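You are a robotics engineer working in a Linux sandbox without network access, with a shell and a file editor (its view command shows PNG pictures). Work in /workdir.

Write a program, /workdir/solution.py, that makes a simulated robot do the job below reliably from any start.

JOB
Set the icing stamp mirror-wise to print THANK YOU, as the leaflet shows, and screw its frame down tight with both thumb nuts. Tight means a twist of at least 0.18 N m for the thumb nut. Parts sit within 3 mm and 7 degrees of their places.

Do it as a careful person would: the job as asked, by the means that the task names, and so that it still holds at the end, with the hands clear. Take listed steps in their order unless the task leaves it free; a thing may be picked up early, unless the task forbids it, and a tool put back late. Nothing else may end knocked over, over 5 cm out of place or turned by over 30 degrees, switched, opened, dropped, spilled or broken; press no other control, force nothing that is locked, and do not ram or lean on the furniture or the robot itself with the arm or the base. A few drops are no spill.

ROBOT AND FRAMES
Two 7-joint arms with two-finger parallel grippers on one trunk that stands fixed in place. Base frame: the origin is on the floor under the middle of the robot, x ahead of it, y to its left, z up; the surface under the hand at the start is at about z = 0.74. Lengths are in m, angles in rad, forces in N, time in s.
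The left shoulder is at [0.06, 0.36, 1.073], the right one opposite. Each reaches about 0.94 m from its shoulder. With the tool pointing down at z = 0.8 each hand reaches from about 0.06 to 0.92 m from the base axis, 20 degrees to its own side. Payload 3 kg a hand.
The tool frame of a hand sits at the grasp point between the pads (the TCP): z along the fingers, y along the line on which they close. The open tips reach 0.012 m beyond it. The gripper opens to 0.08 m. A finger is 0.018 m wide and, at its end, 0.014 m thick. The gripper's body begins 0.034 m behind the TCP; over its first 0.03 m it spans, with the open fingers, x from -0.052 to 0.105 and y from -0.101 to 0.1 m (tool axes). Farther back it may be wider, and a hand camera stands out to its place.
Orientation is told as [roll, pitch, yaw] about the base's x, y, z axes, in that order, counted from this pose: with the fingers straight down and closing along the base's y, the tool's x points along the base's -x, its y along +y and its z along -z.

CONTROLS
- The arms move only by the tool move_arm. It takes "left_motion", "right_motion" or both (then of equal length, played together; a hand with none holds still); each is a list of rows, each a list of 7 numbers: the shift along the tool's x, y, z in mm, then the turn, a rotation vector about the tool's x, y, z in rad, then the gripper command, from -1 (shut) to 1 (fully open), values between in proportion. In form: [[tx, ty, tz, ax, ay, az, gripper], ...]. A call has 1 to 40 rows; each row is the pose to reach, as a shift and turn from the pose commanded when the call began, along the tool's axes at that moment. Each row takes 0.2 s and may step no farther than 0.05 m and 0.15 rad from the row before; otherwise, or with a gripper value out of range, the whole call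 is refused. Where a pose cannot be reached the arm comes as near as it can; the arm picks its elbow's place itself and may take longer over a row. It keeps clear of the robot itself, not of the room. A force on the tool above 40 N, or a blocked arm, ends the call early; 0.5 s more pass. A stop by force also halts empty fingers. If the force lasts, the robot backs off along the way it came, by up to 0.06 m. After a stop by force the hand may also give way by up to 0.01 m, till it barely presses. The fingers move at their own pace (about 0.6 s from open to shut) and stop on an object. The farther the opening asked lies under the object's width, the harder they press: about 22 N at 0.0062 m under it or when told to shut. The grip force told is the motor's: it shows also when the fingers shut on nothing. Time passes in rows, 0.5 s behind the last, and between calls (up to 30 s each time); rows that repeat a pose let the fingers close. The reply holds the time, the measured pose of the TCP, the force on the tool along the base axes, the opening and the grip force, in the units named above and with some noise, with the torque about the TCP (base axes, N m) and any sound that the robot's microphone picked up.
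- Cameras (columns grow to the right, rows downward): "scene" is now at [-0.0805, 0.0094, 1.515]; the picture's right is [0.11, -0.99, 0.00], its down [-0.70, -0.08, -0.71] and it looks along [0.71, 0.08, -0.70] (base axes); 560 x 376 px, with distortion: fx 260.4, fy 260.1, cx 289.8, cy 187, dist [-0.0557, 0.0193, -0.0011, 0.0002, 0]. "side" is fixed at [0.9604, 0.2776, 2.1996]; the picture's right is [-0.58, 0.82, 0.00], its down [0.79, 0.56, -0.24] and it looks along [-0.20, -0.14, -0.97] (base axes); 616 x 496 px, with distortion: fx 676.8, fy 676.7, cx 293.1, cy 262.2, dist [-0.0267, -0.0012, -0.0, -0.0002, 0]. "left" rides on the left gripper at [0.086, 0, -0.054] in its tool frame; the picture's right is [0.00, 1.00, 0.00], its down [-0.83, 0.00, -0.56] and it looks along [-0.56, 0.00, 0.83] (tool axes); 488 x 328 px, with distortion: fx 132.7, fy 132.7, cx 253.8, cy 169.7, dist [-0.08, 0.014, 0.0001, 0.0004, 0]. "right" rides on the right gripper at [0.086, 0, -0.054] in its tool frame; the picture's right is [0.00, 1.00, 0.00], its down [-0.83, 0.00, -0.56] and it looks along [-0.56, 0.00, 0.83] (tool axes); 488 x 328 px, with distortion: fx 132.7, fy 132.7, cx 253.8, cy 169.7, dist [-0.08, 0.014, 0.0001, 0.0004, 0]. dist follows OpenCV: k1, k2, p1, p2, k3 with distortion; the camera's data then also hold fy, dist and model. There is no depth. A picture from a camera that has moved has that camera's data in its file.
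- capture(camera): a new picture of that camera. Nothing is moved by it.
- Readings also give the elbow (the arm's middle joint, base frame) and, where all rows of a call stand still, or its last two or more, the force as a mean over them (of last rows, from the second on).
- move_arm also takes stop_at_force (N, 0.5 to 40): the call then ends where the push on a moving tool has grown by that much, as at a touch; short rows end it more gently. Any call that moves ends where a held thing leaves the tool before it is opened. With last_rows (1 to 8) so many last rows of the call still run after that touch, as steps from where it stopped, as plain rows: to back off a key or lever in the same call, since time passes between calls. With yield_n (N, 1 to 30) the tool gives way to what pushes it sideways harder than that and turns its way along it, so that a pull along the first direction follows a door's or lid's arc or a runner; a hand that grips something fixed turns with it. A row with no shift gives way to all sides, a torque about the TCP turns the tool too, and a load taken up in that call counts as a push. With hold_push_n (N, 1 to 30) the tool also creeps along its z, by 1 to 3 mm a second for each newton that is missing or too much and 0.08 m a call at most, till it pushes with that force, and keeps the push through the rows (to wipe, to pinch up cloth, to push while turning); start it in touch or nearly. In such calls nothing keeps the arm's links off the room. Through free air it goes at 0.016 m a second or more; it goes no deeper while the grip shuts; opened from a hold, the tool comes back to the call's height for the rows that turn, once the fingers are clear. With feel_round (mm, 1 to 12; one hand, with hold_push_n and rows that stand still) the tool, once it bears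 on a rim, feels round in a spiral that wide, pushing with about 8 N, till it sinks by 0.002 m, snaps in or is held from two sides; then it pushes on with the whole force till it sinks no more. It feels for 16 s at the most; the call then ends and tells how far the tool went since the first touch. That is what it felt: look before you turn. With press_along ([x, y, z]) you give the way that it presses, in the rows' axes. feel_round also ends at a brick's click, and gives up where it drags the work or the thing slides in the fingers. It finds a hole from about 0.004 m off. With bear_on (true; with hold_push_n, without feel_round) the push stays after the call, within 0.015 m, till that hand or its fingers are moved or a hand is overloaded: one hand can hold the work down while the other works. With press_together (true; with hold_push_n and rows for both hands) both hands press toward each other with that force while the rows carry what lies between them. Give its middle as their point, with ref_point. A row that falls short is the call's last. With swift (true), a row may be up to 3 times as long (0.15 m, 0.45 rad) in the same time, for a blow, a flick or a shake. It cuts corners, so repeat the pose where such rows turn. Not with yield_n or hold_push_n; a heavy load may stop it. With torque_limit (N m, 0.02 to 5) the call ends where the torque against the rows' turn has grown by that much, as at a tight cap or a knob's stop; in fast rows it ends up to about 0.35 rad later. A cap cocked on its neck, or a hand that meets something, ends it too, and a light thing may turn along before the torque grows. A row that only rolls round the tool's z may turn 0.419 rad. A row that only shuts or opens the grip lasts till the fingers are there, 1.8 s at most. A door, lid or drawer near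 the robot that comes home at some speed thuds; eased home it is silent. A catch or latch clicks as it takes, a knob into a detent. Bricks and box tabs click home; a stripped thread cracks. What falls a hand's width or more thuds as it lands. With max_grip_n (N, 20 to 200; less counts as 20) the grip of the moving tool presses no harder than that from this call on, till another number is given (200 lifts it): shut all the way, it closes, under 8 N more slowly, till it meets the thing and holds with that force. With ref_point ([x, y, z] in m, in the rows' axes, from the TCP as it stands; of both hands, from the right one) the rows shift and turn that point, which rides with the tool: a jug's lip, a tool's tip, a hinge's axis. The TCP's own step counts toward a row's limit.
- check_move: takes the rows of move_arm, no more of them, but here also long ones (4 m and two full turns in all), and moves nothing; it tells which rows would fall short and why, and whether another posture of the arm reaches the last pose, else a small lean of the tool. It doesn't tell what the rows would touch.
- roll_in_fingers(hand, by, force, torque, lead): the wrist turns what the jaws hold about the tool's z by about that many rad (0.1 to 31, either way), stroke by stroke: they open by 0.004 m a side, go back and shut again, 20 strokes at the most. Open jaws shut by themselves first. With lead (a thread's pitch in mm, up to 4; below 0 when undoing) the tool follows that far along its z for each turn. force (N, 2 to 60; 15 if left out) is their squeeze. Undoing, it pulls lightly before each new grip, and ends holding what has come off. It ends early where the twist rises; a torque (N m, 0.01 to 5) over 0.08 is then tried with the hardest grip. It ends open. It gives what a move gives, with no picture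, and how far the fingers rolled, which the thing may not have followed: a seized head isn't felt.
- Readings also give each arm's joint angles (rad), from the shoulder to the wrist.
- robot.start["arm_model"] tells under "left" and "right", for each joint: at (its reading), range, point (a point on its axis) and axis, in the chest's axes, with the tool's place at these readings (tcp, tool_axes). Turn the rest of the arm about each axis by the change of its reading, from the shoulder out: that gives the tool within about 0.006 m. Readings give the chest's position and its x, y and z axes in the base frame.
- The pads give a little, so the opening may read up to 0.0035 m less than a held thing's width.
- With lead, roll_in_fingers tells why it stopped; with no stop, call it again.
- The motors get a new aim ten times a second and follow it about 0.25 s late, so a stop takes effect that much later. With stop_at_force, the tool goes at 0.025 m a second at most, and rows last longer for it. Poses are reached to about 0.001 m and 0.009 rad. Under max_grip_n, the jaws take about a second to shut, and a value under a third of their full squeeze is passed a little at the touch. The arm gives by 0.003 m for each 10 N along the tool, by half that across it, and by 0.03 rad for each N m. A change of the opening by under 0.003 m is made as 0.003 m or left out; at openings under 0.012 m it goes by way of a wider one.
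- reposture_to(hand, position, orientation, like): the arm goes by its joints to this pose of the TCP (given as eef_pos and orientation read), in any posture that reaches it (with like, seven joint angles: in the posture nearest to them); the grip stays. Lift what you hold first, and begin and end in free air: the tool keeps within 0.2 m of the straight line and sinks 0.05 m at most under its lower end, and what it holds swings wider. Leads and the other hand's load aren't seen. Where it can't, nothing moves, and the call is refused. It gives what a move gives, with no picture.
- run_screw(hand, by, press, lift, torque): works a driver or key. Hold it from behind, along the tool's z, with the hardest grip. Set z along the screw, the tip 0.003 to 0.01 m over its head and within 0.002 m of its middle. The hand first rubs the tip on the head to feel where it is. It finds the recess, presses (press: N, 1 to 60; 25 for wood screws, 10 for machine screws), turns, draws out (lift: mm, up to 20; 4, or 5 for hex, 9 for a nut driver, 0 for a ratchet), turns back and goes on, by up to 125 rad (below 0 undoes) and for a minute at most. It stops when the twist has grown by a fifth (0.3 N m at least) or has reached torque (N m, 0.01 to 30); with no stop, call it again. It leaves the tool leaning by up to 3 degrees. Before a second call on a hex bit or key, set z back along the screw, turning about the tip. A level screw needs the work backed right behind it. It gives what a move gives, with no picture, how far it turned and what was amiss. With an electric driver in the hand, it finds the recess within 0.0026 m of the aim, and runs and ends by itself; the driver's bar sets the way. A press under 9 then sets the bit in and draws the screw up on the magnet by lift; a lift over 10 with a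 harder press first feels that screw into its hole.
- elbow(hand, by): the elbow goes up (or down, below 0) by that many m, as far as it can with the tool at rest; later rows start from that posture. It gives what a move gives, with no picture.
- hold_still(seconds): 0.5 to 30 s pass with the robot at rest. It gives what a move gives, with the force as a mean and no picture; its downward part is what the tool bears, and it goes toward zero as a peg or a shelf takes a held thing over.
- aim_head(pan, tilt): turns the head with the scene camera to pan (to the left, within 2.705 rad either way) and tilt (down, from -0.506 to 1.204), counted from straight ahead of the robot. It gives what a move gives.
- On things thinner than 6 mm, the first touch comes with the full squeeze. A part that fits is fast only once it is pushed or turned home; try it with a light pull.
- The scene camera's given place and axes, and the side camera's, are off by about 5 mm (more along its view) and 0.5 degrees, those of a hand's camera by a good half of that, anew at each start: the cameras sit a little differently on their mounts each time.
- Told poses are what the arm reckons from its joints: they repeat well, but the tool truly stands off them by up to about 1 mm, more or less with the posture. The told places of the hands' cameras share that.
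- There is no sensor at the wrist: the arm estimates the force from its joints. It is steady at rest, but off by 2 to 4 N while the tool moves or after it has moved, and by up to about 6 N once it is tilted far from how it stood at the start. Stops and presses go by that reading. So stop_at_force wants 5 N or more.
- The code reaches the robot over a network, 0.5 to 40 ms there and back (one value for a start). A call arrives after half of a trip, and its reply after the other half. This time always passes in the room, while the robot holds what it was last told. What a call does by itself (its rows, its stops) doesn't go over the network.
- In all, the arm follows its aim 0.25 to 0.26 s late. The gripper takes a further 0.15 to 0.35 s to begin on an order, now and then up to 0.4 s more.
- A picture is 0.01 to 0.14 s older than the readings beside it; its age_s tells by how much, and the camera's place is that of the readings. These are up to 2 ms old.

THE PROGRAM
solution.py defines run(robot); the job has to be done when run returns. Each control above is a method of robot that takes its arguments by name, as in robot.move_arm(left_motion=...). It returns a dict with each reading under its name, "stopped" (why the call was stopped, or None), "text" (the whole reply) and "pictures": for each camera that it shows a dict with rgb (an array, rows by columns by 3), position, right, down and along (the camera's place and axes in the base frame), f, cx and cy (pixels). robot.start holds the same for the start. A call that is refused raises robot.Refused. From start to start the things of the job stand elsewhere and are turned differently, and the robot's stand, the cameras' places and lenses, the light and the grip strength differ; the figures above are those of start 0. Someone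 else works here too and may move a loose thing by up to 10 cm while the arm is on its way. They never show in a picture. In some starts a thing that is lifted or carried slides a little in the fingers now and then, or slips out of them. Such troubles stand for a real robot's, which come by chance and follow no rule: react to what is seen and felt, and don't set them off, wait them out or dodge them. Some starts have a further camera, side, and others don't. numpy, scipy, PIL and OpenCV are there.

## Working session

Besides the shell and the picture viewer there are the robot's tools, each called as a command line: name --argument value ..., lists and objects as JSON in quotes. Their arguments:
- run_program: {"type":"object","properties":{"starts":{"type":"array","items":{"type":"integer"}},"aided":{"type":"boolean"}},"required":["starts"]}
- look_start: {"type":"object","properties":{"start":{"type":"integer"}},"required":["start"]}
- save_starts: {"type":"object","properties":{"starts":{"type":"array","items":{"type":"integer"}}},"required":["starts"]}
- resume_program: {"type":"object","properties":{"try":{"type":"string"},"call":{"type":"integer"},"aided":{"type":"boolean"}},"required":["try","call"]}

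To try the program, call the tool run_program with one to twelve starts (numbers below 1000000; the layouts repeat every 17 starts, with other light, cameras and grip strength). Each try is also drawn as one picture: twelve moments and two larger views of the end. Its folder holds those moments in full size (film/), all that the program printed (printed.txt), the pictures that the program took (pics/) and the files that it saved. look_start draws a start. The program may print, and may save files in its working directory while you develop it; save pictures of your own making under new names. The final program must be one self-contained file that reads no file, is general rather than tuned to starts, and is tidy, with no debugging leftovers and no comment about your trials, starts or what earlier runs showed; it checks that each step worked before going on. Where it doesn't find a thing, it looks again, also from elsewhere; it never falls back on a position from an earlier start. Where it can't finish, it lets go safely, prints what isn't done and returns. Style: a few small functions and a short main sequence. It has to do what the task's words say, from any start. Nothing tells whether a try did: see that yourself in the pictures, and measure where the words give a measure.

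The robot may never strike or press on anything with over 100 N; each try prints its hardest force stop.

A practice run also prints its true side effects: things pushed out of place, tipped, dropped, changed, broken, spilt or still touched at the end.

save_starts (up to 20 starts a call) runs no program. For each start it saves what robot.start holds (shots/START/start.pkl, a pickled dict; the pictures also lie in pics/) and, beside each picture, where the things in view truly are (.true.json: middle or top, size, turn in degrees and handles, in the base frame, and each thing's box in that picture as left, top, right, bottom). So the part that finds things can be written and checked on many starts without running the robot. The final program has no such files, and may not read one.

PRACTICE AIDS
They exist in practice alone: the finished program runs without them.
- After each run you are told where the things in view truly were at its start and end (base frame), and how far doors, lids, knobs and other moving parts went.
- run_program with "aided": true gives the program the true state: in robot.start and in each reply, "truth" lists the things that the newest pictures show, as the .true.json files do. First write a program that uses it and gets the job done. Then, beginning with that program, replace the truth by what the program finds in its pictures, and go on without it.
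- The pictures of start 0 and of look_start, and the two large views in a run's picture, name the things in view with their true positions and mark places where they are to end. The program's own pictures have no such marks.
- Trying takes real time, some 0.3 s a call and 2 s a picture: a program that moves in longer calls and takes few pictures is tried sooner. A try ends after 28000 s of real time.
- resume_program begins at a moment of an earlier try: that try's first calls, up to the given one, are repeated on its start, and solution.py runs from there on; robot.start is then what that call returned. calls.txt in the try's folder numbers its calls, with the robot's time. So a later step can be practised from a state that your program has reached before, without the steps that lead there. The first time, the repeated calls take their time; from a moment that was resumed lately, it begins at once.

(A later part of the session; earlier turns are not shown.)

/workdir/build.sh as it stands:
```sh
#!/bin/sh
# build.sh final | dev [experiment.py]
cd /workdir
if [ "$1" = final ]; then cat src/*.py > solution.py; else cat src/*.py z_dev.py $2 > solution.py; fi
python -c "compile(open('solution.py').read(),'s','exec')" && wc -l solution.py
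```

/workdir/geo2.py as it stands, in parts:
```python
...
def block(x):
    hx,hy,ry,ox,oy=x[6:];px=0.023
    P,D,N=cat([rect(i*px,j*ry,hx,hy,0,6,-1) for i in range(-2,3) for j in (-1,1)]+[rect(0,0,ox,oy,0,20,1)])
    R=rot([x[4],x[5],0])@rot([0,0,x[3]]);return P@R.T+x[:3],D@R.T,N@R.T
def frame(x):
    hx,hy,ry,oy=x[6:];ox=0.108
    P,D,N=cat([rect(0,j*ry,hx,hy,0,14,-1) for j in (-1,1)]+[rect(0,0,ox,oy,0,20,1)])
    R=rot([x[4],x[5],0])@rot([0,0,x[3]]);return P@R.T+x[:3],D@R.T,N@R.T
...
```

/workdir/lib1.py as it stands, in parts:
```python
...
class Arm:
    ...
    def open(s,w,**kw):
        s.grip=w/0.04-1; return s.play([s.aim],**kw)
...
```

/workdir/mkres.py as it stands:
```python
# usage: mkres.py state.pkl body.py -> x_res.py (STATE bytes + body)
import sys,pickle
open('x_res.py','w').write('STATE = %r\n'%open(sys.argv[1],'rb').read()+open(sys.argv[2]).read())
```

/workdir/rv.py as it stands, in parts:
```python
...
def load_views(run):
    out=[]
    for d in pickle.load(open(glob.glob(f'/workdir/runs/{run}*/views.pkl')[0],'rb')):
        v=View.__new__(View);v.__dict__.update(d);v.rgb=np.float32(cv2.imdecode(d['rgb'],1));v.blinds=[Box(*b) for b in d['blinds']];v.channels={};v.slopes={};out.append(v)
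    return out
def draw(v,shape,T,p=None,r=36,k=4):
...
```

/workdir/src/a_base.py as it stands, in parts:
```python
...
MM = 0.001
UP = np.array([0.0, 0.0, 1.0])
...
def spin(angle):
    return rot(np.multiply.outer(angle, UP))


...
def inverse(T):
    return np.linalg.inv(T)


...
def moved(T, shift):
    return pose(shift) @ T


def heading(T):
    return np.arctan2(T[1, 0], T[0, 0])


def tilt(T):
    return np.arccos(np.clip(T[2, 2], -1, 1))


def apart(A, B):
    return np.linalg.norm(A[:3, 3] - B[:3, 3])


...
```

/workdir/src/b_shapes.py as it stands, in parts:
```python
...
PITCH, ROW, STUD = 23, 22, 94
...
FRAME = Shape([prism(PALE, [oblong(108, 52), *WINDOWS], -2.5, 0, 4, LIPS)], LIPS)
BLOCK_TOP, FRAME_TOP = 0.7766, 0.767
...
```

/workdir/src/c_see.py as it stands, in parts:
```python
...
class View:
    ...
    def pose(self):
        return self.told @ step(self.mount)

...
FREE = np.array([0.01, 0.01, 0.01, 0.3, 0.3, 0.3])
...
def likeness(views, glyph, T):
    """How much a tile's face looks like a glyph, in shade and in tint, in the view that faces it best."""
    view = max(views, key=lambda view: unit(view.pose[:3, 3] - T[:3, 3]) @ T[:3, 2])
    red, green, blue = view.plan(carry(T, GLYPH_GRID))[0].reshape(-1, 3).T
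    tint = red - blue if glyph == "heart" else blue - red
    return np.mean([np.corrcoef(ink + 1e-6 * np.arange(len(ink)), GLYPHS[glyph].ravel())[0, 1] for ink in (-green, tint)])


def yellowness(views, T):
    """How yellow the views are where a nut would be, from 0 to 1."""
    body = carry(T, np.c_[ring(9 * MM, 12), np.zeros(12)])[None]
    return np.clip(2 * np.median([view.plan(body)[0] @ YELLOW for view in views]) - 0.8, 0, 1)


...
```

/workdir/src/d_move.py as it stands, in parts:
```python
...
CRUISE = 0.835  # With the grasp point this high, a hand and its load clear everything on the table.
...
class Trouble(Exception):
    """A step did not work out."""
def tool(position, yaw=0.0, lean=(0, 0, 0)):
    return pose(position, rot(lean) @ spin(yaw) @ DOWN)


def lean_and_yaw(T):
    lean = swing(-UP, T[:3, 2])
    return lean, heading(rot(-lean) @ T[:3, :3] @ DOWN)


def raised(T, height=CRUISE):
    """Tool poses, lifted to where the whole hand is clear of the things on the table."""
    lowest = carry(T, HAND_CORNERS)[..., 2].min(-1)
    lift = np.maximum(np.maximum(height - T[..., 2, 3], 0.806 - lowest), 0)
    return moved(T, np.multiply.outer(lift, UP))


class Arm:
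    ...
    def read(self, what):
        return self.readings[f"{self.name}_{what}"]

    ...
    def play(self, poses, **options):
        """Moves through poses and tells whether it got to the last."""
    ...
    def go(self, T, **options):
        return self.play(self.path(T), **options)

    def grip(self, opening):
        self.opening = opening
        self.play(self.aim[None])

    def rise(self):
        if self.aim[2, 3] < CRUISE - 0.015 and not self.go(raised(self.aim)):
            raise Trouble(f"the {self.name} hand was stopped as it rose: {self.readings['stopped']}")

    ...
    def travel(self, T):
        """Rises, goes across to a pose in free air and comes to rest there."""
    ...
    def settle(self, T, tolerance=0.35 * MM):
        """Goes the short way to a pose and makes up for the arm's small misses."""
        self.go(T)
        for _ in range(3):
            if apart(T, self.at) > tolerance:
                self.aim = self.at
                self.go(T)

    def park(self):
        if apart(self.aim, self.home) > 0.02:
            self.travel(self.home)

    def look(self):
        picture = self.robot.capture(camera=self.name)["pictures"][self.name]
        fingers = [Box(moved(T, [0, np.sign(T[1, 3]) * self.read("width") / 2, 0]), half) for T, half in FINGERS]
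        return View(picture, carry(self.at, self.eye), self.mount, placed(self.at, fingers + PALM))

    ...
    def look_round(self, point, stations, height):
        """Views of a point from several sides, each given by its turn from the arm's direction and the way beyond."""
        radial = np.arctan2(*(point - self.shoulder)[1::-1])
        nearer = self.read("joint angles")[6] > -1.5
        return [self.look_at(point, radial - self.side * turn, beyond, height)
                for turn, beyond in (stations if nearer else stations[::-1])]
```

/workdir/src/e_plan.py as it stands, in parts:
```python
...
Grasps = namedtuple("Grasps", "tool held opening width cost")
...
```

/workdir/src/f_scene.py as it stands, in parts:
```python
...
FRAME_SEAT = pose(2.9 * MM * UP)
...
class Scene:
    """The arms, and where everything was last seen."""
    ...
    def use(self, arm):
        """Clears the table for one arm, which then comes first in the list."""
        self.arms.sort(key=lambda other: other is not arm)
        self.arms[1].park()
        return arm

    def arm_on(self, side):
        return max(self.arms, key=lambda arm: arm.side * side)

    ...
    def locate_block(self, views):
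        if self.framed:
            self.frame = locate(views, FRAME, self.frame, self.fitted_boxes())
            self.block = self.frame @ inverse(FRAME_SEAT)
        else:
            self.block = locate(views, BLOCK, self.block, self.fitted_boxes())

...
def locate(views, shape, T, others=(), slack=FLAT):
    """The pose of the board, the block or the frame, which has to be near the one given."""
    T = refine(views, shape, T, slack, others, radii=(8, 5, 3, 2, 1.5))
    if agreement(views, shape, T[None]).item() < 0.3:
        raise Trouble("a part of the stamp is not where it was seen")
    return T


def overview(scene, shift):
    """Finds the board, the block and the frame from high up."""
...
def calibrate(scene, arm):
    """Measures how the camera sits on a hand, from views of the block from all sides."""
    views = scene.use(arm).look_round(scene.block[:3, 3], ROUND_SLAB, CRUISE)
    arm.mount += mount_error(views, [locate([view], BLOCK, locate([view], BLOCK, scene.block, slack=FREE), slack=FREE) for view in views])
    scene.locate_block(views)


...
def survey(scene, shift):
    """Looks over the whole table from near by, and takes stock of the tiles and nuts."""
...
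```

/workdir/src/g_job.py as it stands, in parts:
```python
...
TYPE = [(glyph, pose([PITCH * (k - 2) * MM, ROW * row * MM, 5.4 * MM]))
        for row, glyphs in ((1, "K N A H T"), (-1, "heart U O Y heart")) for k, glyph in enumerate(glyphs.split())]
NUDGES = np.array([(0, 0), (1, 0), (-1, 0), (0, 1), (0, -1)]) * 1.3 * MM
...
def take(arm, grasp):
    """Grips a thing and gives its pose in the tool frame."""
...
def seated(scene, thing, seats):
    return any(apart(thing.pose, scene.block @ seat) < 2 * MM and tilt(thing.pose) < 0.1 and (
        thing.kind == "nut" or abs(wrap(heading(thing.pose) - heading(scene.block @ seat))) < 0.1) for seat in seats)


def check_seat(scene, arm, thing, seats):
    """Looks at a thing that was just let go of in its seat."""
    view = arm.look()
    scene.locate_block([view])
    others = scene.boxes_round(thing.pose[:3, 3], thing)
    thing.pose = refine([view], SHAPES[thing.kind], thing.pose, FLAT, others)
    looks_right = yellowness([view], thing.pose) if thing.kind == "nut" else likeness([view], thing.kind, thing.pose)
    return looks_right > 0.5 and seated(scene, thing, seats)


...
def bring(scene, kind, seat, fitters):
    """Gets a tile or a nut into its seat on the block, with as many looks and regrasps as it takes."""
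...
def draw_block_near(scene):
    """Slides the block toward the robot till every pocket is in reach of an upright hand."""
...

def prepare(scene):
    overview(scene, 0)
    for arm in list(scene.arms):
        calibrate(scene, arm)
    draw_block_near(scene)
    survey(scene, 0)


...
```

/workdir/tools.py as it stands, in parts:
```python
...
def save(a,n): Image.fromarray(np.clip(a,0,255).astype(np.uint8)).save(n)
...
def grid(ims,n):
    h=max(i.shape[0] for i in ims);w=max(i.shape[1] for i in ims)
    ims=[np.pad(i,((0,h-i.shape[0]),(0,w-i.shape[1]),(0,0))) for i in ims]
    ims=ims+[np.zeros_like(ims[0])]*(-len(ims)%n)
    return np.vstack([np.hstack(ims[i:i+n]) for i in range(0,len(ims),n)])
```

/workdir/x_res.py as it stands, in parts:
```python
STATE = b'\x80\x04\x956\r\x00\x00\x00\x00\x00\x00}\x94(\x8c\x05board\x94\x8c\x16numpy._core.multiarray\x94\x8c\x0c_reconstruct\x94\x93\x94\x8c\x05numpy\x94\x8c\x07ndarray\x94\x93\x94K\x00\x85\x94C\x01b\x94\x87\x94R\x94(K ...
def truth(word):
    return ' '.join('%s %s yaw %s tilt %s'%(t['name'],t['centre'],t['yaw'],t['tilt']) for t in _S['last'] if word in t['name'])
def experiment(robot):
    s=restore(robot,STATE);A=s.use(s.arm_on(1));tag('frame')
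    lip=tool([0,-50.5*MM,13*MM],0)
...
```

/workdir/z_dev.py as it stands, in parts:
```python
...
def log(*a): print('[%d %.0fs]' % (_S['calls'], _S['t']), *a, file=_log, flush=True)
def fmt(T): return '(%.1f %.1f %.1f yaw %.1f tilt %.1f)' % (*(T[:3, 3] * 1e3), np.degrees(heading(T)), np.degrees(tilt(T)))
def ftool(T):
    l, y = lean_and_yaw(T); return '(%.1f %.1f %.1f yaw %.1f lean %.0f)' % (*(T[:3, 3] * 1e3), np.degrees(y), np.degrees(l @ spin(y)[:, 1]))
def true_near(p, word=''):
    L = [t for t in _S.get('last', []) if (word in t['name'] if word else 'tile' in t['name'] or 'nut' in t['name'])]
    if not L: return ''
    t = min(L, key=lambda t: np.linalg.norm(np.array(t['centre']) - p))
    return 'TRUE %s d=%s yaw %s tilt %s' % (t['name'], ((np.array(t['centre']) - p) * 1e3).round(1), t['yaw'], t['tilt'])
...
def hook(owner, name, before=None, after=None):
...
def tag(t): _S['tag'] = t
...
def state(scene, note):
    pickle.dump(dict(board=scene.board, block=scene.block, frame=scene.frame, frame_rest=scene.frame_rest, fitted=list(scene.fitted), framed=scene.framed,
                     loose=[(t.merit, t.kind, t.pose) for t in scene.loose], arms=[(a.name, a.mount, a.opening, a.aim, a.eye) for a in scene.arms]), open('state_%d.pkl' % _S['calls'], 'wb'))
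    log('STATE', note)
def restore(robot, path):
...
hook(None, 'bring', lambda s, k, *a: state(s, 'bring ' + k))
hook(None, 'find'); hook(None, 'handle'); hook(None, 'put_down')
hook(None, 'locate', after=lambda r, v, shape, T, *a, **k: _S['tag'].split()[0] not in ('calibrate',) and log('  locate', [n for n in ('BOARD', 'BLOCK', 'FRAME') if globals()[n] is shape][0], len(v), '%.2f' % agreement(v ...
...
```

```bash
cd /workdir && for r in 010 011; do echo == $r; awk '/^def run/,0' runs/${r}_start0/solution.py | cut -c1-260; cut -c1-420 runs/${r}_start0/printed.txt | tail -32; done
```

```text
== 010
def run(robot):
    L=Arm(robot,'left');R=Arm(robot,'right')
    def nut(r): return [t['yaw'] for t in truth(L) if 'nut' in t['name']][0]
    def sweep(w,y0,d,n=30):
        L.open(0.04);L.go(tool(L.aim[:3,3],y0));r=L.open(w);M=[]
        for k in range(n):
            r=L.play([tool(L.aim[:3,3],y0+d*(k+1))]*3);M.append(r['left_moment'][2])
        print(w,d,np.round(np.mean(M[3:]),3),np.round(np.std(M[3:]),3),np.array(M),r['left_width'],r['left_gripper_force'],nut(r),extra(r))
    L.aim=tool(L.at[:3,3],lean_and_yaw(L.at[:3,:3])[1])
    sweep(0.04,0,-0.05);sweep(0.04,-1.5,0.05);sweep(0.04,0,-0.05);sweep(0,0,-0.05)
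    L.open(0.04);L.go(tool(L.aim[:3,3],0))
    for tq in (0.3,0.5,1.0):
        r=robot.roll_in_fingers(hand='left',by=2,torque=tq,force=60);print(tq,extra(r),r['t'],nut(r))
    L.r=r;L.aim=tool(L.at[:3,3],lean_and_yaw(L.at[:3,:3])[1])
    sweep(0,-1.5,0.02)
0.04 -0.05 0.077 0.037 [ 0.07 -0.01  0.01  0.02  0.04  0.05  0.01  0.09  0.11  0.07  0.04  0.06  0.06  0.05  0.05  0.07  0.11  0.11  0.1   0.15  0.13  0.12  0.08  0.09  0.01  0.06  0.12  0.09  0.12  0.07] 0.0415 0.0 122.0 []
0.04 0.05 0.062 0.05 [ 0.04 -0.02  0.01  0.07  0.09  0.1   0.05  0.04  0.    0.09 -0.01 -0.01 -0.06  0.    0.04  0.04  0.08  0.08  0.16  0.1   0.07  0.1   0.12  0.12  0.13  0.12  0.05  0.02  0.04  0.05] 0.0415 0.0 122.0 []
0.04 -0.05 0.085 0.055 [ 0.07  0.02 -0.02 -0.02  0.03  0.13  0.16  0.18  0.14  0.11  0.1   0.09  0.01  0.06  0.11  0.06  0.08  0.01  0.04  0.12  0.1   0.21  0.14  0.11  0.03  0.    0.08  0.1   0.07  0.05] 0.0415 0.1 122.0 []
0 -0.05 0.173 0.054 [0.08 0.08 0.12 0.09 0.09 0.24 0.24 0.18 0.24 0.22 0.25 0.21 0.17 0.14 0.1  0.16 0.22 0.18 0.12 0.14 0.15 0.15 0.1  0.12 0.12 0.12 0.23 0.25 0.24 0.21] 0.0258 21.9 117.0 []
0.3 ['fingers rolled: 2.007', 'strokes: 2'] 348.7 116.0
0.5 ['fingers rolled: 2.007', 'strokes: 3'] 366.9 116.0
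1.0 ['fingers rolled: 2.007', 'strokes: 2'] 382.4 115.0
0 0.02 -0.021 0.038 [ 0.03  0.05  0.06  0.03  0.04 -0.01 -0.04 -0.05 -0.05 -0.06 -0.05 -0.08 -0.09 -0.05 -0.04 -0.07 -0.04 -0.02  0.04 -0.06  0.   -0.02  0.01  0.02 -0.01  0.   -0.01  0.05  0.01 -0.02] 0.0255 22.2 139.0 []
== 011
def run(robot):
    L=Arm(robot,'left');R=Arm(robot,'right')
    def nut(): return [t['yaw'] for t in truth(L) if 'nut' in t['name']][0]
    p=L.at[:3,3].copy();L.aim=tool(p,lean_and_yaw(L.at[:3,:3])[1])
    for w in (0.04,0):
        D=[]
        for k in range(6):
            L.open(0.04);L.go(tool(p,0));L.open(w);m0=L.play([L.aim]*2)['left_moment'][2]
            m=[L.play([tool(p,-0.1*i) for i in range(1,6)])['left_moment'][2]]
            for j in range(3): m.append(robot.hold_still(seconds=0.5)['left_moment'][2])
            D.append(np.array(m)-m0)
        print(w,np.mean(D,0).round(3),np.std(D,0).round(3),nut())
    for w,lims in ((0.04,(0.1,0.15)),(0,(0.15,0.2,0.25,0.3,0.35))):
        for lim in lims:
            o=[]
            for k in range(4):
                L.open(0.04);L.go(tool(p,0));L.open(w)
                r=L.play([tool(p,-0.06*i) for i in range(1,9)],torque_limit=lim);o.append((bool(r['stopped']),r['left_orientation'][2]))
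            print(w,lim,o)
    print(nut())
    for f in (10,15,20,25,30):
        L.open(0.04);L.go(tool(p+[0,0,0.002],0));L.open(0)
        r=L.play([L.aim]*15,hold_push_n=f);print(f,((L.at[2,3]-p[2]-0.002)*1e3).round(1),r['left_contact_force']);L.aim=L.at
0.04 [ 0.007 -0.007 -0.007 -0.005] [0.052 0.053 0.053 0.055] 122.0
0 [0.1   0.055 0.05  0.045] [0.098 0.083 0.089 0.087] 117.0
0.04 0.1 [(False, -0.473), (False, -0.478), (False, -0.475), (False, -0.48)]
0.04 0.15 [(False, -0.478), (False, -0.478), (False, -0.48), (False, -0.478)]
0 0.15 [(True, -0.056), (True, -0.024), (True, -0.021), (True, -0.178)]
0 0.2 [(True, -0.283), (True, -0.37), (False, -0.477), (True, -0.332)]
0 0.25 [(False, -0.471), (True, -0.358), (False, -0.468), (True, -0.431)]
0 0.3 [(False, -0.482), (True, -0.451), (False, -0.473), (False, -0.475)]
0 0.35 [(False, -0.477), (False, -0.475), (False, -0.476), (False, -0.477)]
110.0
10 0.1 [0.6, 0.5, 9.0]
15 -8.3 [-2.8, 0.0, 15.2]
20 -8.3 [-5.6, 0.4, 18.8]
25 -8.4 [-7.0, 0.6, 24.9]
30 -8.4 [-9.2, 0.0, 30.6]
```

```bash
cd /workdir
python - <<'E'
p='/workdir/src/g_job.py';s=open(p).read()
a=s.index('def prepare(scene):')
s=s[:a]+'''def check_type(scene, arm):
    """Looks at every tile on the block, and forgets those that are not as the leaflet shows them."""
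    views = scene.use(arm).look_round(scene.block[:3, 3], [(0, 0.0), (np.pi / 2, 0.04)], CRUISE)
    scene.locate_block(views)
    scene.fitted = [(kind, seat) for kind, seat in scene.fitted if looks_like(views, kind, scene.block @ seat)]


def set_type(scene):
    """Fills the far row and then the near row."""
    for _ in range(3):
        for glyph, seat in TYPE:
            if not any(seat is filled for _, filled in scene.fitted):
                bring(scene, glyph, seat, list(scene.arms))
        check_type(scene, scene.arms[0])
        if len(scene.fitted) == len(TYPE):
            return
    raise Trouble("the tiles do not stay in their pockets")


def frame_in_hand(scene, arm):
    """Looks at the frame that a hand holds and gives its pose in the tool frame."""
    scene.frame = locate([arm.look()], FRAME, arm.at @ arm.held, slack=FREE)
    return inverse(arm.at) @ scene.frame


def frame_seated(scene):
    return apart(scene.frame, scene.block @ FRAME_SEAT) < 4 * MM and tilt(scene.frame) < 0.035


def lay_frame(scene):
    """Takes the frame by its near lip and lays it over the tiles and the studs."""
    arm = scene.use(scene.arm_on(scene.block[1, 3]))
    lip = tool([0, -50.5 * MM, 13 * MM], np.pi / 2 * (1 - arm.side))
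    arm.opening = 14 * MM
    arm.travel(raised(scene.block @ FRAME_SEAT @ lip))
    scene.locate_block([arm.look()])
    arm.travel(raised(scene.frame @ lip))
    scene.frame = locate([arm.look()], FRAME, scene.frame)
    held = take(arm, Grasps(scene.frame @ lip, inverse(lip), 14 * MM, 3 * MM, 0))
    arm.travel(raised(scene.block @ FRAME_SEAT @ lip))
    for nudge in NUDGES:
        scene.frame = locate([arm.look()], FRAME, arm.at @ held, slack=FREE)
        held = inverse(arm.at) @ scene.frame
        goal = scene.block @ FRAME_SEAT @ pose([*nudge, 0]) @ inverse(held)
        arm.settle(moved(goal, 24 * MM * UP))
        arm.go(goal, stop_at_force=8)
        scene.frame = locate([arm.look()], FRAME, arm.at @ held, slack=FREE)
        if frame_seated(scene):
            break
        arm.rise()
    arm.grip(7.5 * MM)
    arm.rise()
    scene.frame = locate([arm.look()], FRAME, scene.frame, slack=FREE)
    if not frame_seated(scene):
        raise Trouble("the frame does not lie flat on the block")
    scene.frame, scene.framed = pose([*scene.frame[:2, 3], BLOCK_TOP], spin(heading(scene.frame))) @ FRAME_SEAT, True


def stud_of(arm):
    """Where a nut rests on the stud at an arm's end of the block, before it is turned."""
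    return pose([-arm.side * STUD * MM, 0, 14.8 * MM], spin(np.pi / 2))


def hold_block(scene, arm):
    """Bears down on the frame with shut fingers, so that the block cannot turn."""
    spot = scene.block @ tool([-arm.side * 95 * MM, -34 * MM, 18.5 * MM], np.pi / 2 * (1 - arm.side))
    arm.opening = 0
    arm.travel(raised(spot))
    arm.go(spot, stop_at_force=8)
    arm.play(np.array([arm.aim] * 5), hold_push_n=12, bear_on=True)
    arm.aim = arm.at


def prepare(scene):
    overview(scene, 0)
    for arm in list(scene.arms):
        calibrate(scene, arm)
    draw_block_near(scene)
    survey(scene, 0)


def run(robot):
    scene = Scene(robot)
    prepare(scene)
    set_type(scene)
    lay_frame(scene)
    for arm in scene.arms:
        arm.park()
'''
s=s.replace('''def frame_in_hand(scene, arm):
    """Looks at the frame that a hand holds and gives its pose in the tool frame."""
    scene.frame = locate([arm.look()], FRAME, arm.at @ arm.held, slack=FREE)
    return inverse(arm.at) @ scene.frame


''','')
s=s.replace('''def check_seat(''','''def looks_like(views, kind, T):
    return (yellowness(views, T) if kind == "nut" else likeness(views, kind, T)) > 0.5


def check_seat(''')
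s=s.replace('''    looks_right = yellowness([view], thing.pose) if thing.kind == "nut" else likeness([view], thing.kind, thing.pose)
    return looks_right > 0.5 and seated(scene, thing, seats)''','''    return looks_like([view], thing.kind, thing.pose) and seated(scene, thing, seats)''')
open(p,'w').write(s)
p='/workdir/z_dev.py';s=open(p).read()
s=s.replace("hook(None, 'find');","""hook(None, 'looks_like', after=lambda r, v, k, T: log('   looks', k, '%.2f' % (yellowness(v, T) if k == 'nut' else likeness(v, k, T))))
hook(None, 'check_type', lambda *a: tag('type'))
hook(None, 'lay_frame', lambda s: (state(s, 'frame'), tag('frame')))
hook(None, 'frame_seated', after=lambda r, s: log(' frame', r, fmt(inverse(s.block @ FRAME_SEAT) @ s.frame), true_near(s.frame[:3, 3], 'stamp frame')))
def truth(word): return ' '.join('%s %s yaw %s tilt %s;' % (t['name'], t['centre'], t['yaw'], t['tilt']) for t in _S.get('last', []) if word in t['name'])
hook(None, 'find');""")
open(p,'w').write(s)
E
cat > x4.py <<'E'
def experiment(robot):
    s=restore(robot,STATE)
    check_type(s,s.arms[0]);lay_frame(s)
    for arm in list(s.arms): bring(s,'nut',stud_of(arm),[arm])
    state(s,'nuts on');log(truth('nut'),truth('stamp'))
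    A,B=s.arms
    hold_block(s,B);log('hold',ftool(B.at),B.read('contact_force'))
    A.opening=0.036;G=s.block@stud_of(A)@tool([0,0,9*MM]);A.travel(raised(G));A.go(G,stop_at_force=8);A.settle(G)
    state(s,'ready')
    for k in range(3):
        A.readings=robot.roll_in_fingers(hand=A.name,by=25,lead=1.0);A.look();log(ftool(A.at),A.read('width'),truth('nut'),truth('block'))
        if A.readings['stopped']: break
    A.aim=A.at;A.opening=0.036;state(s,'down')
E
python mkres.py v/state_tiles15.pkl x4.py && ./build.sh dev x_res.py
```

```text
1359 solution.py
```

resume_program --try "020_start15" --call 486 --aided true

```text
start 15: the program ran to its end; ended at 1216 s after 151 calls; force stops 0; side effects: stamp frame is still touched; picture: runs/022_start15/film.png
truly, at the start (base frame, m): stamp block middle [0.757, 0.009, 0.771], turned -89.0 degrees; letter t tile middle [0.703, 0.207, 0.764], turned -103.0 degrees; letter h tile middle [0.603, -0.27, 0.764], turned 171.0 degrees; letter a tile middle [0.579, -0.218, 0.764], turned -131.0 degrees; letter n tile middle [0.53, 0.214, 0.764], turned -52.0 degrees; letter k tile middle [0.699, 0.16, 0.764], turned -111.0 degrees; heart tile middle [0.86, -0.016, 0.764], turned -121.0 degrees; letter y tile middle [0.824, -0.279, 0.764], turned 2.0 degrees; letter o tile middle [0.627, 0.211, 0.764], turned -41.0 degrees; letter u tile middle [0.728, -0.326, 0.752], turned -159.0 degrees; heart tile middle [0.571, 0.275, 0.764], turned -162.0 degrees; stamp frame middle [0.602, 0.005, 0.771], turned -89.0 degrees; thumb nut middle [0.684, 0.303, 0.757], turned 170.0 degrees; thumb nut middle [0.66, -0.16, 0.757], turned 177.0 degrees; frame rest middle [0.602, 0.005, 0.758], turned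 -89.0 degrees; blue prep board middle [0.697, 0.007, 0.746], turned -89.0 degrees
truly, at the end (base frame, m): stamp block middle [0.75, 0.005, 0.771], turned -91.0 degrees; letter t tile middle [0.771, -0.041, 0.784], turned -90.0 degrees; letter h tile middle [0.771, -0.018, 0.784], turned 90.0 degrees; letter a tile middle [0.772, 0.005, 0.784], turned -90.0 degrees; letter n tile middle [0.772, 0.028, 0.784], turned -91.0 degrees; letter k tile middle [0.772, 0.05, 0.784], turned -90.0 degrees; heart tile middle [0.727, -0.041, 0.784], turned -90.0 degrees; letter y tile middle [0.727, -0.018, 0.784], turned -90.0 degrees; letter o tile middle [0.728, 0.005, 0.784], turned -90.0 degrees; letter u tile middle [0.728, 0.028, 0.784], turned -90.0 degrees; heart tile middle [0.728, 0.051, 0.784], turned -90.0 degrees; stamp frame middle [0.75, 0.004, 0.784], turned -90.0 degrees; thumb nut middle [0.75, 0.099, 0.791], turned 28.0 degrees; thumb nut middle [0.749, -0.089, 0.785], turned 135.0 degrees; blue prep board middle [0.697, 0.007, 0.746], turned -89.0 degrees; frame rest middle [0.602, 0.005, 0.758], turned -89.0 degrees
truly, parts that move: door lever turns from 0 (shut) to 40 (open) degrees: -0 at the start, -0 to -0 on the way, -0 at the end; door turns from 0 (shut) to 100 (open) degrees: 0 at the start, 0 to 0 on the way, 0 at the end
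```

```bash
cd /workdir && cut -c1-330 runs/022_start15/log.txt | sed 's/stamp //g'
```

```text
[5 821s]   locate BLOCK 2 0.64 moved [-0.75 -0.12  0.  ] 0.29
[5 821s]    looks K 0.75
[5 821s]    looks N 0.73
[5 821s]    looks A 0.93
[5 821s]    looks H 0.95
[5 821s]    looks T 0.91
[5 821s]    looks heart 0.84
[5 821s]    looks U 0.75
[5 821s]    looks O 0.86
[5 821s]    looks Y 0.88
[5 821s]    looks heart 0.91
[5 821s] STATE frame
[11 834s]   locate BLOCK 1 0.64 moved [-0.02 -0.13  0.  ] -0.49
[13 836s]   locate FRAME 1 0.93 moved [1.38 0.05 0.  ] -0.26
[13 836s]  take left (551.4 5.1 780.0 yaw -89.1 lean 0) open 14 cost 0.0
[18 841s]   in hand frame [-1.39 51.09  8.95] yaw -89.0 tilt 0 w 0.0027
[18 841s]  held [-0.48 50.5  13.  ] width 0.0027 38.2
[21 844s]   in hand frame [-0.72 50.92  8.95] yaw -90.0 tilt 1 w 0.0027
[21 844s]   locate FRAME 1 0.76 moved [-0.56  0.02  1.24] -0.37
[26 848s]   in hand letter o tile [-0.37 28.04  8.6 ] yaw -90.0 tilt 0 w 0.0027
[26 848s]   locate FRAME 1 0.61 moved [-0.14 -0.17 -0.26] -0.00
[26 848s]  frame True (0.7 0.6 1.2 yaw -0.1 tilt 1.0) TRUE frame d=[ 0.2 -0.   3.3] yaw -89.0 tilt 0
[29 850s]   locate FRAME 1 0.65 moved [ 1.74  0.21 -1.1 ] -0.19
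[29 850s]  frame True (0.5 2.3 0.1 yaw -0.3 tilt 1.0) TRUE frame d=[ 0.5 -0.2  4.4] yaw -89.0 tilt 0
[29 850s] STATE bring nut
[37 862s] examine left nut -> nut 0.91 (683.8 302.8 757.5 yaw 3.0 tilt 0.0) TRUE thumb nut d=[ 0.2  0.2 -0.5] yaw 170.0 tilt 0
[37 862s]  take left (683.8 302.8 766.5 yaw 3.0 lean 0) open 46 cost 3.5
[45 877s]   in hand thumb nut [-0.39 -0.6   8.3 ] yaw 170.0 tilt 1 w 0.0255
[45 877s]  held [-0.24  0.    8.8 ] width 0.0255 37.4
[49 881s]   in hand thumb nut [0.04 0.1  8.4 ] yaw 167.0 tilt 1 w 0.0255
[49 881s] TROUBLE in locate a part of the is not where it was seen
[49 881s]  regrasp cost 15.8 left (576.0 246.2 766.5 yaw -90.0 lean 0)
[51 888s]   go True (576.0 246.2 767.0 yaw -90.0 lean 0) err [ 0.3  -0.24  0.  ] F [0.9, -0.4, 0.2]
[61 902s] examine left nut -> nut 0.92 (575.8 245.9 757.5 yaw 2.3 tilt 0.0) TRUE thumb nut d=[ 0.2  0.1 -0.5] yaw 77.0 tilt 0
[61 902s]  take left (575.8 245.9 766.5 yaw 2.3 lean 0) open 46 cost 3.5
[68 916s]   in hand thumb nut [-0.13  0.2   9.1 ] yaw 77.0 tilt 0 w 0.0255
[68 916s]  held [0.07 0.   8.6 ] width 0.0255 38.0
[71 919s]   in hand thumb nut [-0.16 -0.03  9.1 ] yaw 75.0 tilt 0 w 0.0255
[71 919s] TROUBLE in locate a part of the is not where it was seen
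[71 919s]  regrasp cost 16.0 left (576.0 246.0 766.5 yaw -45.0 lean 0)
[73 925s]   go True (576.0 246.0 767.0 yaw -45.0 lean 0) err [ 0.25  0.25 -0.1 ] F [-0.9, -0.5, 0.8]
[83 937s] examine left nut -> nut 0.92 (576.2 245.5 757.5 yaw 2.5 tilt 0.0) TRUE thumb nut d=[ 0.8  0.5 -0.5] yaw 30.0 tilt 0
[83 937s]  take left (576.2 245.5 766.5 yaw 2.5 lean 0) open 46 cost 3.5
[91 952s]   in hand thumb nut [-0.79 -0.12  8.1 ] yaw 29.0 tilt 0 w 0.0261
[91 952s]  held [-0.01  0.    8.6 ] width 0.0261 37.9
[94 955s]   in hand thumb nut [-0.12  0.2   8.9 ] yaw 27.0 tilt 0 w 0.0261
[94 955s]   locate FRAME 1 0.34 moved [ 3.01 -0.09  0.  ] 1.55
[95 957s]   go True (749.8 100.1 808.0 yaw 1.7 lean 0) err [-0.01 -0.59  0.7 ] F [-0.9, 0.8, 1.0]
[99 960s]   go True (749.8 100.1 799.5 yaw 1.7 lean 0) err [-0.01 -0.09 -0.1 ] F [-1.1, 0.6, 0.1]
[102 963s]   locate FRAME 1 0.46 moved [-4.12 -0.1   0.  ] -1.92
[102 963s]    looks nut 1.00
[102 963s]  check True (-94.3 0.3 14.8 yaw 94.0 tilt 0.0) TRUE thumb nut d=[ 0.9 -0.4 -0.4] yaw 29.0 tilt 0
[102 963s] STATE bring nut
[115 982s] examine right nut -> nut 0.92 (660.1 -160.1 757.5 yaw 1.3 tilt 0.0) TRUE thumb nut d=[-0.1  0.1 -0.5] yaw 177.0 tilt 0
[115 982s]  take right (660.1 -160.1 766.5 yaw 1.3 lean 0) open 46 cost 3.5
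[124 998s]   in hand thumb nut [ 0.34 -0.61  8.  ] yaw 177.0 tilt 1 w 0.0261
[124 998s]  held [0.23 0.   8.5 ] width 0.0261 38.2
[127 1000s]   in hand thumb nut [-0.27  0.03  8.5 ] yaw 175.0 tilt 1 w 0.0261
[127 1000s]   locate FRAME 1 0.43 moved [ 0.44 -1.25  0.  ] 1.43
[128 1002s]   go True (751.0 -89.2 807.9 yaw 1.2 lean -0) err [-0.2  -0.01 -0.5 ] F [-1.1, 2.1, -0.5]
[133 1006s]   go True (751.0 -89.2 799.4 yaw 1.2 lean -0) err [-0.5   0.69 -0.4 ] F [-1.2, 2.6, 0.7]
[136 1008s]   locate FRAME 1 0.45 moved [-0.65 -0.7   0.  ] -0.17
[136 1008s]    looks nut 1.00
[136 1008s]  check True (93.2 -0.4 14.8 yaw 91.8 tilt 0.0) TRUE thumb nut d=[ 0.6  0.1 -0.4] yaw 177.0 tilt 0
[136 1008s] STATE nuts on
[136 1008s] thumb nut [0.75, 0.099, 0.791] yaw 28.0 tilt 0; thumb nut [0.75, -0.089, 0.791] yaw 177.0 tilt 0; block [0.75, 0.005, 0.771] yaw -90.0 tilt 0; frame [0.75, 0.004, 0.784] yaw -90.0 tilt 0;
[141 1019s] hold (713.9 97.9 791.4 yaw -89.3 lean 0) [-4.9, 2.1, 11.5]
[145 1024s] STATE ready
[146 1094s]     roll_in_fingers ['fingers rolled: 15.882', 'strokes: 6']
[147 1094s] (749.9 -88.6 799.4 yaw -9.4 lean -1) 0.0414 thumb nut [0.75, 0.099, 0.791] yaw 28.0 tilt 0; thumb nut [0.75, -0.089, 0.788] yaw -14.0 tilt 0; block [0.75, 0.005, 0.771] yaw -90.0 tilt 0;
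[148 1160s]     roll_in_fingers ['fingers rolled: 16.947', 'strokes: 6']
[149 1160s] (748.6 -89.5 798.6 yaw -79.5 lean -0) 0.0408 thumb nut [0.75, 0.099, 0.791] yaw 28.0 tilt 0; thumb nut [0.749, -0.089, 0.785] yaw 89.0 tilt 0; block [0.749, 0.005, 0.771] yaw -91.0 tilt 0;
[150 1216s]     roll_in_fingers ['fingers rolled: 5.934', 'strokes: 6', 'stopped: it turns too hard, or the strokes slip, at about 0.35 N m']
[151 1216s] (747.9 -89.0 797.8 yaw 120.1 lean 1) 0.0402 thumb nut [0.75, 0.099, 0.791] yaw 28.0 tilt 0; thumb nut [0.749, -0.089, 0.785] yaw 135.0 tilt 0; block [0.75, 0.005, 0.771] yaw -91.0 tilt 0;
[151 1216s] STATE down
[151 1216s] END real 874 cpu 5 pictures 33 elbows 0.4351 -0.3739 9
```

```bash
cd /workdir
cat > x5.py <<'E'
def experiment(robot):
    s=restore(robot,STATE);A,B=s.arms;A.aim=A.at;A.opening=0.04
    p=np.r_[0.7493,-0.0892,0.7955]
    def nut():
        A.look();return [(t['yaw'],t['centre']) for t in _S['last'] if ('nut' in t['name'] and t['centre'][1]<0) or 'block' in t['name']]
    def stroke(lim,step,n):
        A.opening=0.04;A.go(tool(p,0.6));A.settle(tool(p,0.6));A.grip(0);m0=A.read('moment')[2];y0=lean_and_yaw(A.at)[1]
        r=A.play(tool(p,0.6-step*np.arange(1,n+1)),torque_limit=lim)
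        log('lim',lim,'stopped',not r,'turned %.0f'%np.degrees(y0-lean_and_yaw(A.at)[1]),'m %.2f'%(A.read('moment')[2]-m0),A.read('width'),A.read('gripper_force'),nut());A.grip(0.04);return not r
    log(nut())
    for k in range(6):
        if stroke(0.1,0.05,20): break
    for lim in (0.1,0.14,0.14,0.18,0.18,0.22,0.22,0.26,0.26,0.3,0.3,0.35,0.35,0.4,0.4,0.5,0.5,0.7,0.7): stroke(lim,0.03,20)
E
python mkres.py runs/022_start15/state_145.pkl x5.py && ./build.sh dev x_res.py
python - <<'E'
exec(open('/workdir/rv.py').read())
V=load_views('022')
for i,v in enumerate(V): print(i,v.tag,v.call,end='; ')
F=pose([0.750,0.0045,0.7795],spin(np.radians(-90)))
ims=[draw(v,FRAME,F,r=None,k=2)[:500] for v in V if v.call in (29,49,127,136)]
save(grid(ims,2),'/workdir/v/a.png')
E
```

```text
1359 solution.py
0 type 3; 1 type 5; 2 frame 11; 3 frame 13; 4 take 18; 5 take 21; 6 take 26; 7 take 29; 8 examine nut 31; 9 examine nut 35; 10 examine nut 37; 11 take 45; 12 fit nut 49; 13 examine nut 56; 14 examine nut 59; 15 examine nut 61; 16 take 68; 17 fit nut 71; 18 examine nut 78; 19 examine nut 81; 20 examine nut 83; 21 take 91; 22 fit nut 94; 23 check nut 102; 24 examine nut 108; 25 examine nut 112; 26 examine nut 115; 27 take 124; 28 fit nut 127; 29 check nut 136; 30 check nut 147; 31 check nut 149; 32 check nut 151; 
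```

View /workdir/v/a.png

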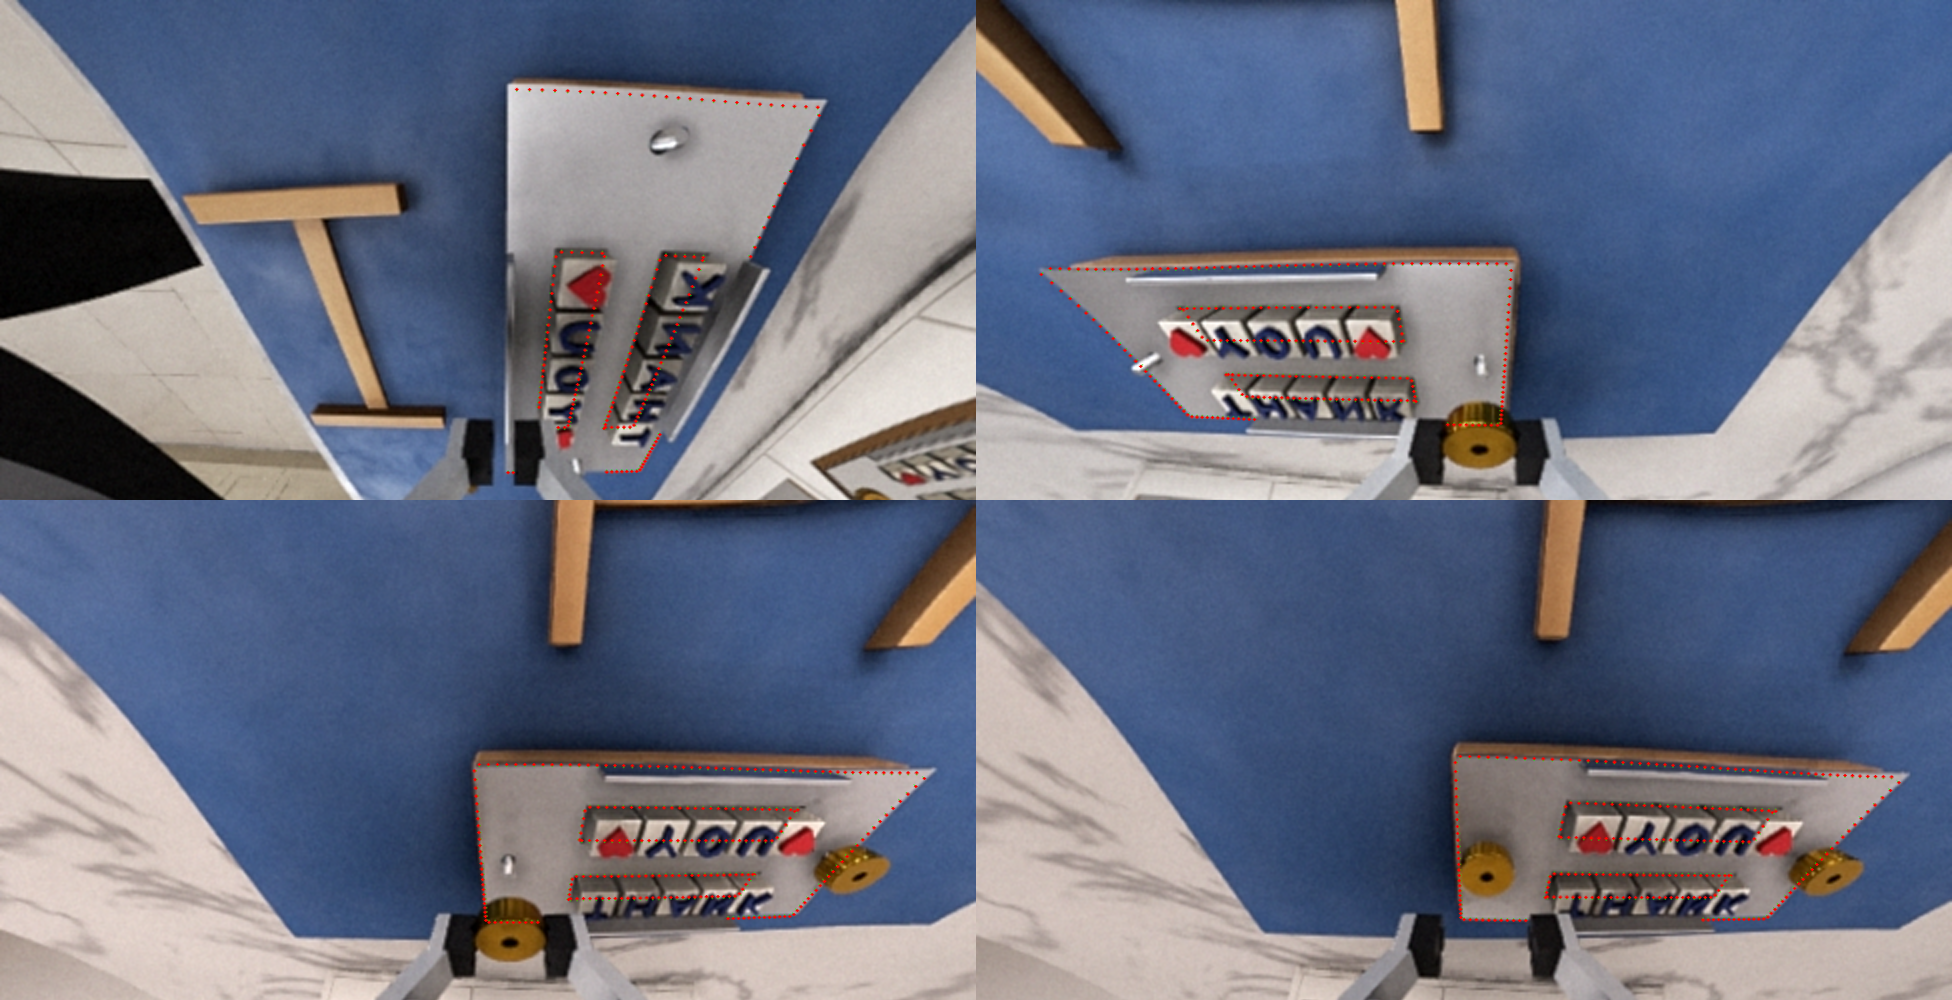

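resume_program --try "022_start15" --call 149 --aided true

```text
start 15: the program ran to its end; ended at 481 s after 172 calls; force stops 0; side effects: none; picture: runs/023_start15/film.png
truly, at the start (base frame, m): stamp block middle [0.757, 0.009, 0.771], turned -89.0 degrees; letter t tile middle [0.703, 0.207, 0.764], turned -103.0 degrees; letter h tile middle [0.603, -0.27, 0.764], turned 171.0 degrees; letter a tile middle [0.579, -0.218, 0.764], turned -131.0 degrees; letter n tile middle [0.53, 0.214, 0.764], turned -52.0 degrees; letter k tile middle [0.699, 0.16, 0.764], turned -111.0 degrees; heart tile middle [0.86, -0.016, 0.764], turned -121.0 degrees; letter y tile middle [0.824, -0.279, 0.764], turned 2.0 degrees; letter o tile middle [0.627, 0.211, 0.764], turned -41.0 degrees; letter u tile middle [0.728, -0.326, 0.752], turned -159.0 degrees; heart tile middle [0.571, 0.275, 0.764], turned -162.0 degrees; stamp frame middle [0.602, 0.005, 0.771], turned -89.0 degrees; thumb nut middle [0.684, 0.303, 0.757], turned 170.0 degrees; thumb nut middle [0.66, -0.16, 0.757], turned 177.0 degrees; frame rest middle [0.602, 0.005, 0.758], turned -89.0 degrees; blue prep board middle [0.697, 0.007, 0.746], turned -89.0 degrees
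truly, at the end (base frame, m): stamp block middle [0.749, 0.004, 0.771], turned -90.0 degrees; letter t tile middle [0.703, 0.207, 0.764], turned -103.0 degrees; letter h tile middle [0.603, -0.27, 0.764], turned 171.0 degrees; letter a tile middle [0.579, -0.218, 0.764], turned -131.0 degrees; letter n tile middle [0.771, 0.027, 0.784], turned -89.0 degrees; letter k tile middle [0.77, 0.051, 0.784], turned -90.0 degrees; heart tile middle [0.86, -0.016, 0.764], turned -121.0 degrees; letter y tile middle [0.824, -0.279, 0.764], turned 2.0 degrees; letter o tile middle [0.627, 0.211, 0.764], turned -41.0 degrees; letter u tile middle [0.728, -0.326, 0.752], turned -159.0 degrees; heart tile middle [0.571, 0.275, 0.764], turned -162.0 degrees; stamp frame middle [0.602, 0.005, 0.771], turned -89.0 degrees; thumb nut middle [0.684, 0.303, 0.757], turned 170.0 degrees; thumb nut middle [0.66, -0.16, 0.757], turned 177.0 degrees; blue prep board middle [0.697, 0.007, 0.746], turned -89.0 degrees; frame rest middle [0.602, 0.005, 0.758], turned -89.0 degrees
truly, parts that move: door lever turns from 0 (shut) to 40 (open) degrees: -0 at the start, -0 to -0 on the way, -0 at the end; door turns from 0 (shut) to 100 (open) degrees: 0 at the start, 0 to 0 on the way, 0 at the end
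```

```bash
cd /workdir; tail -5 runs/022_start15/calls.txt
```

```text
633 1094.1 s capture
634 1160.3 s roll_in_fingers
635 1160.3 s capture
636 1216.2 s roll_in_fingers
637 1216.3 s capture
```

resume_program --try "022_start15" --call 635 --aided true

```text
start 15: the program ran to its end; ended at 1362 s after 168 calls; force stops 0; side effects: stamp frame is still touched; picture: runs/024_start15/film.png
truly, at the start (base frame, m): stamp block middle [0.757, 0.009, 0.771], turned -89.0 degrees; letter t tile middle [0.703, 0.207, 0.764], turned -103.0 degrees; letter h tile middle [0.603, -0.27, 0.764], turned 171.0 degrees; letter a tile middle [0.579, -0.218, 0.764], turned -131.0 degrees; letter n tile middle [0.53, 0.214, 0.764], turned -52.0 degrees; letter k tile middle [0.699, 0.16, 0.764], turned -111.0 degrees; heart tile middle [0.86, -0.016, 0.764], turned -121.0 degrees; letter y tile middle [0.824, -0.279, 0.764], turned 2.0 degrees; letter o tile middle [0.627, 0.211, 0.764], turned -41.0 degrees; letter u tile middle [0.728, -0.326, 0.752], turned -159.0 degrees; heart tile middle [0.571, 0.275, 0.764], turned -162.0 degrees; stamp frame middle [0.602, 0.005, 0.771], turned -89.0 degrees; thumb nut middle [0.684, 0.303, 0.757], turned 170.0 degrees; thumb nut middle [0.66, -0.16, 0.757], turned 177.0 degrees; frame rest middle [0.602, 0.005, 0.758], turned -89.0 degrees; blue prep board middle [0.697, 0.007, 0.746], turned -89.0 degrees
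truly, at the end (base frame, m): stamp block middle [0.747, 0.003, 0.771], turned -92.0 degrees; letter t tile middle [0.768, -0.044, 0.784], turned -92.0 degrees; letter h tile middle [0.768, -0.021, 0.784], turned 88.0 degrees; letter a tile middle [0.769, 0.003, 0.784], turned -92.0 degrees; letter n tile middle [0.77, 0.025, 0.784], turned -92.0 degrees; letter k tile middle [0.771, 0.048, 0.784], turned -92.0 degrees; heart tile middle [0.724, -0.042, 0.784], turned -92.0 degrees; letter y tile middle [0.725, -0.019, 0.784], turned -92.0 degrees; letter o tile middle [0.725, 0.004, 0.784], turned -92.0 degrees; letter u tile middle [0.726, 0.027, 0.784], turned -92.0 degrees; heart tile middle [0.727, 0.05, 0.784], turned -92.0 degrees; stamp frame middle [0.747, 0.002, 0.784], turned -92.0 degrees; thumb nut middle [0.75, 0.097, 0.791], turned 26.0 degrees; thumb nut middle [0.744, -0.091, 0.785], turned 104.0 degrees; blue prep board middle [0.697, 0.007, 0.746], turned -89.0 degrees; frame rest middle [0.602, 0.005, 0.758], turned -89.0 degrees
truly, parts that move: door lever turns from 0 (shut) to 40 (open) degrees: -0 at the start, -0 to -0 on the way, -0 at the end; door turns from 0 (shut) to 100 (open) degrees: 0 at the start, 0 to 0 on the way, 0 at the end
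```

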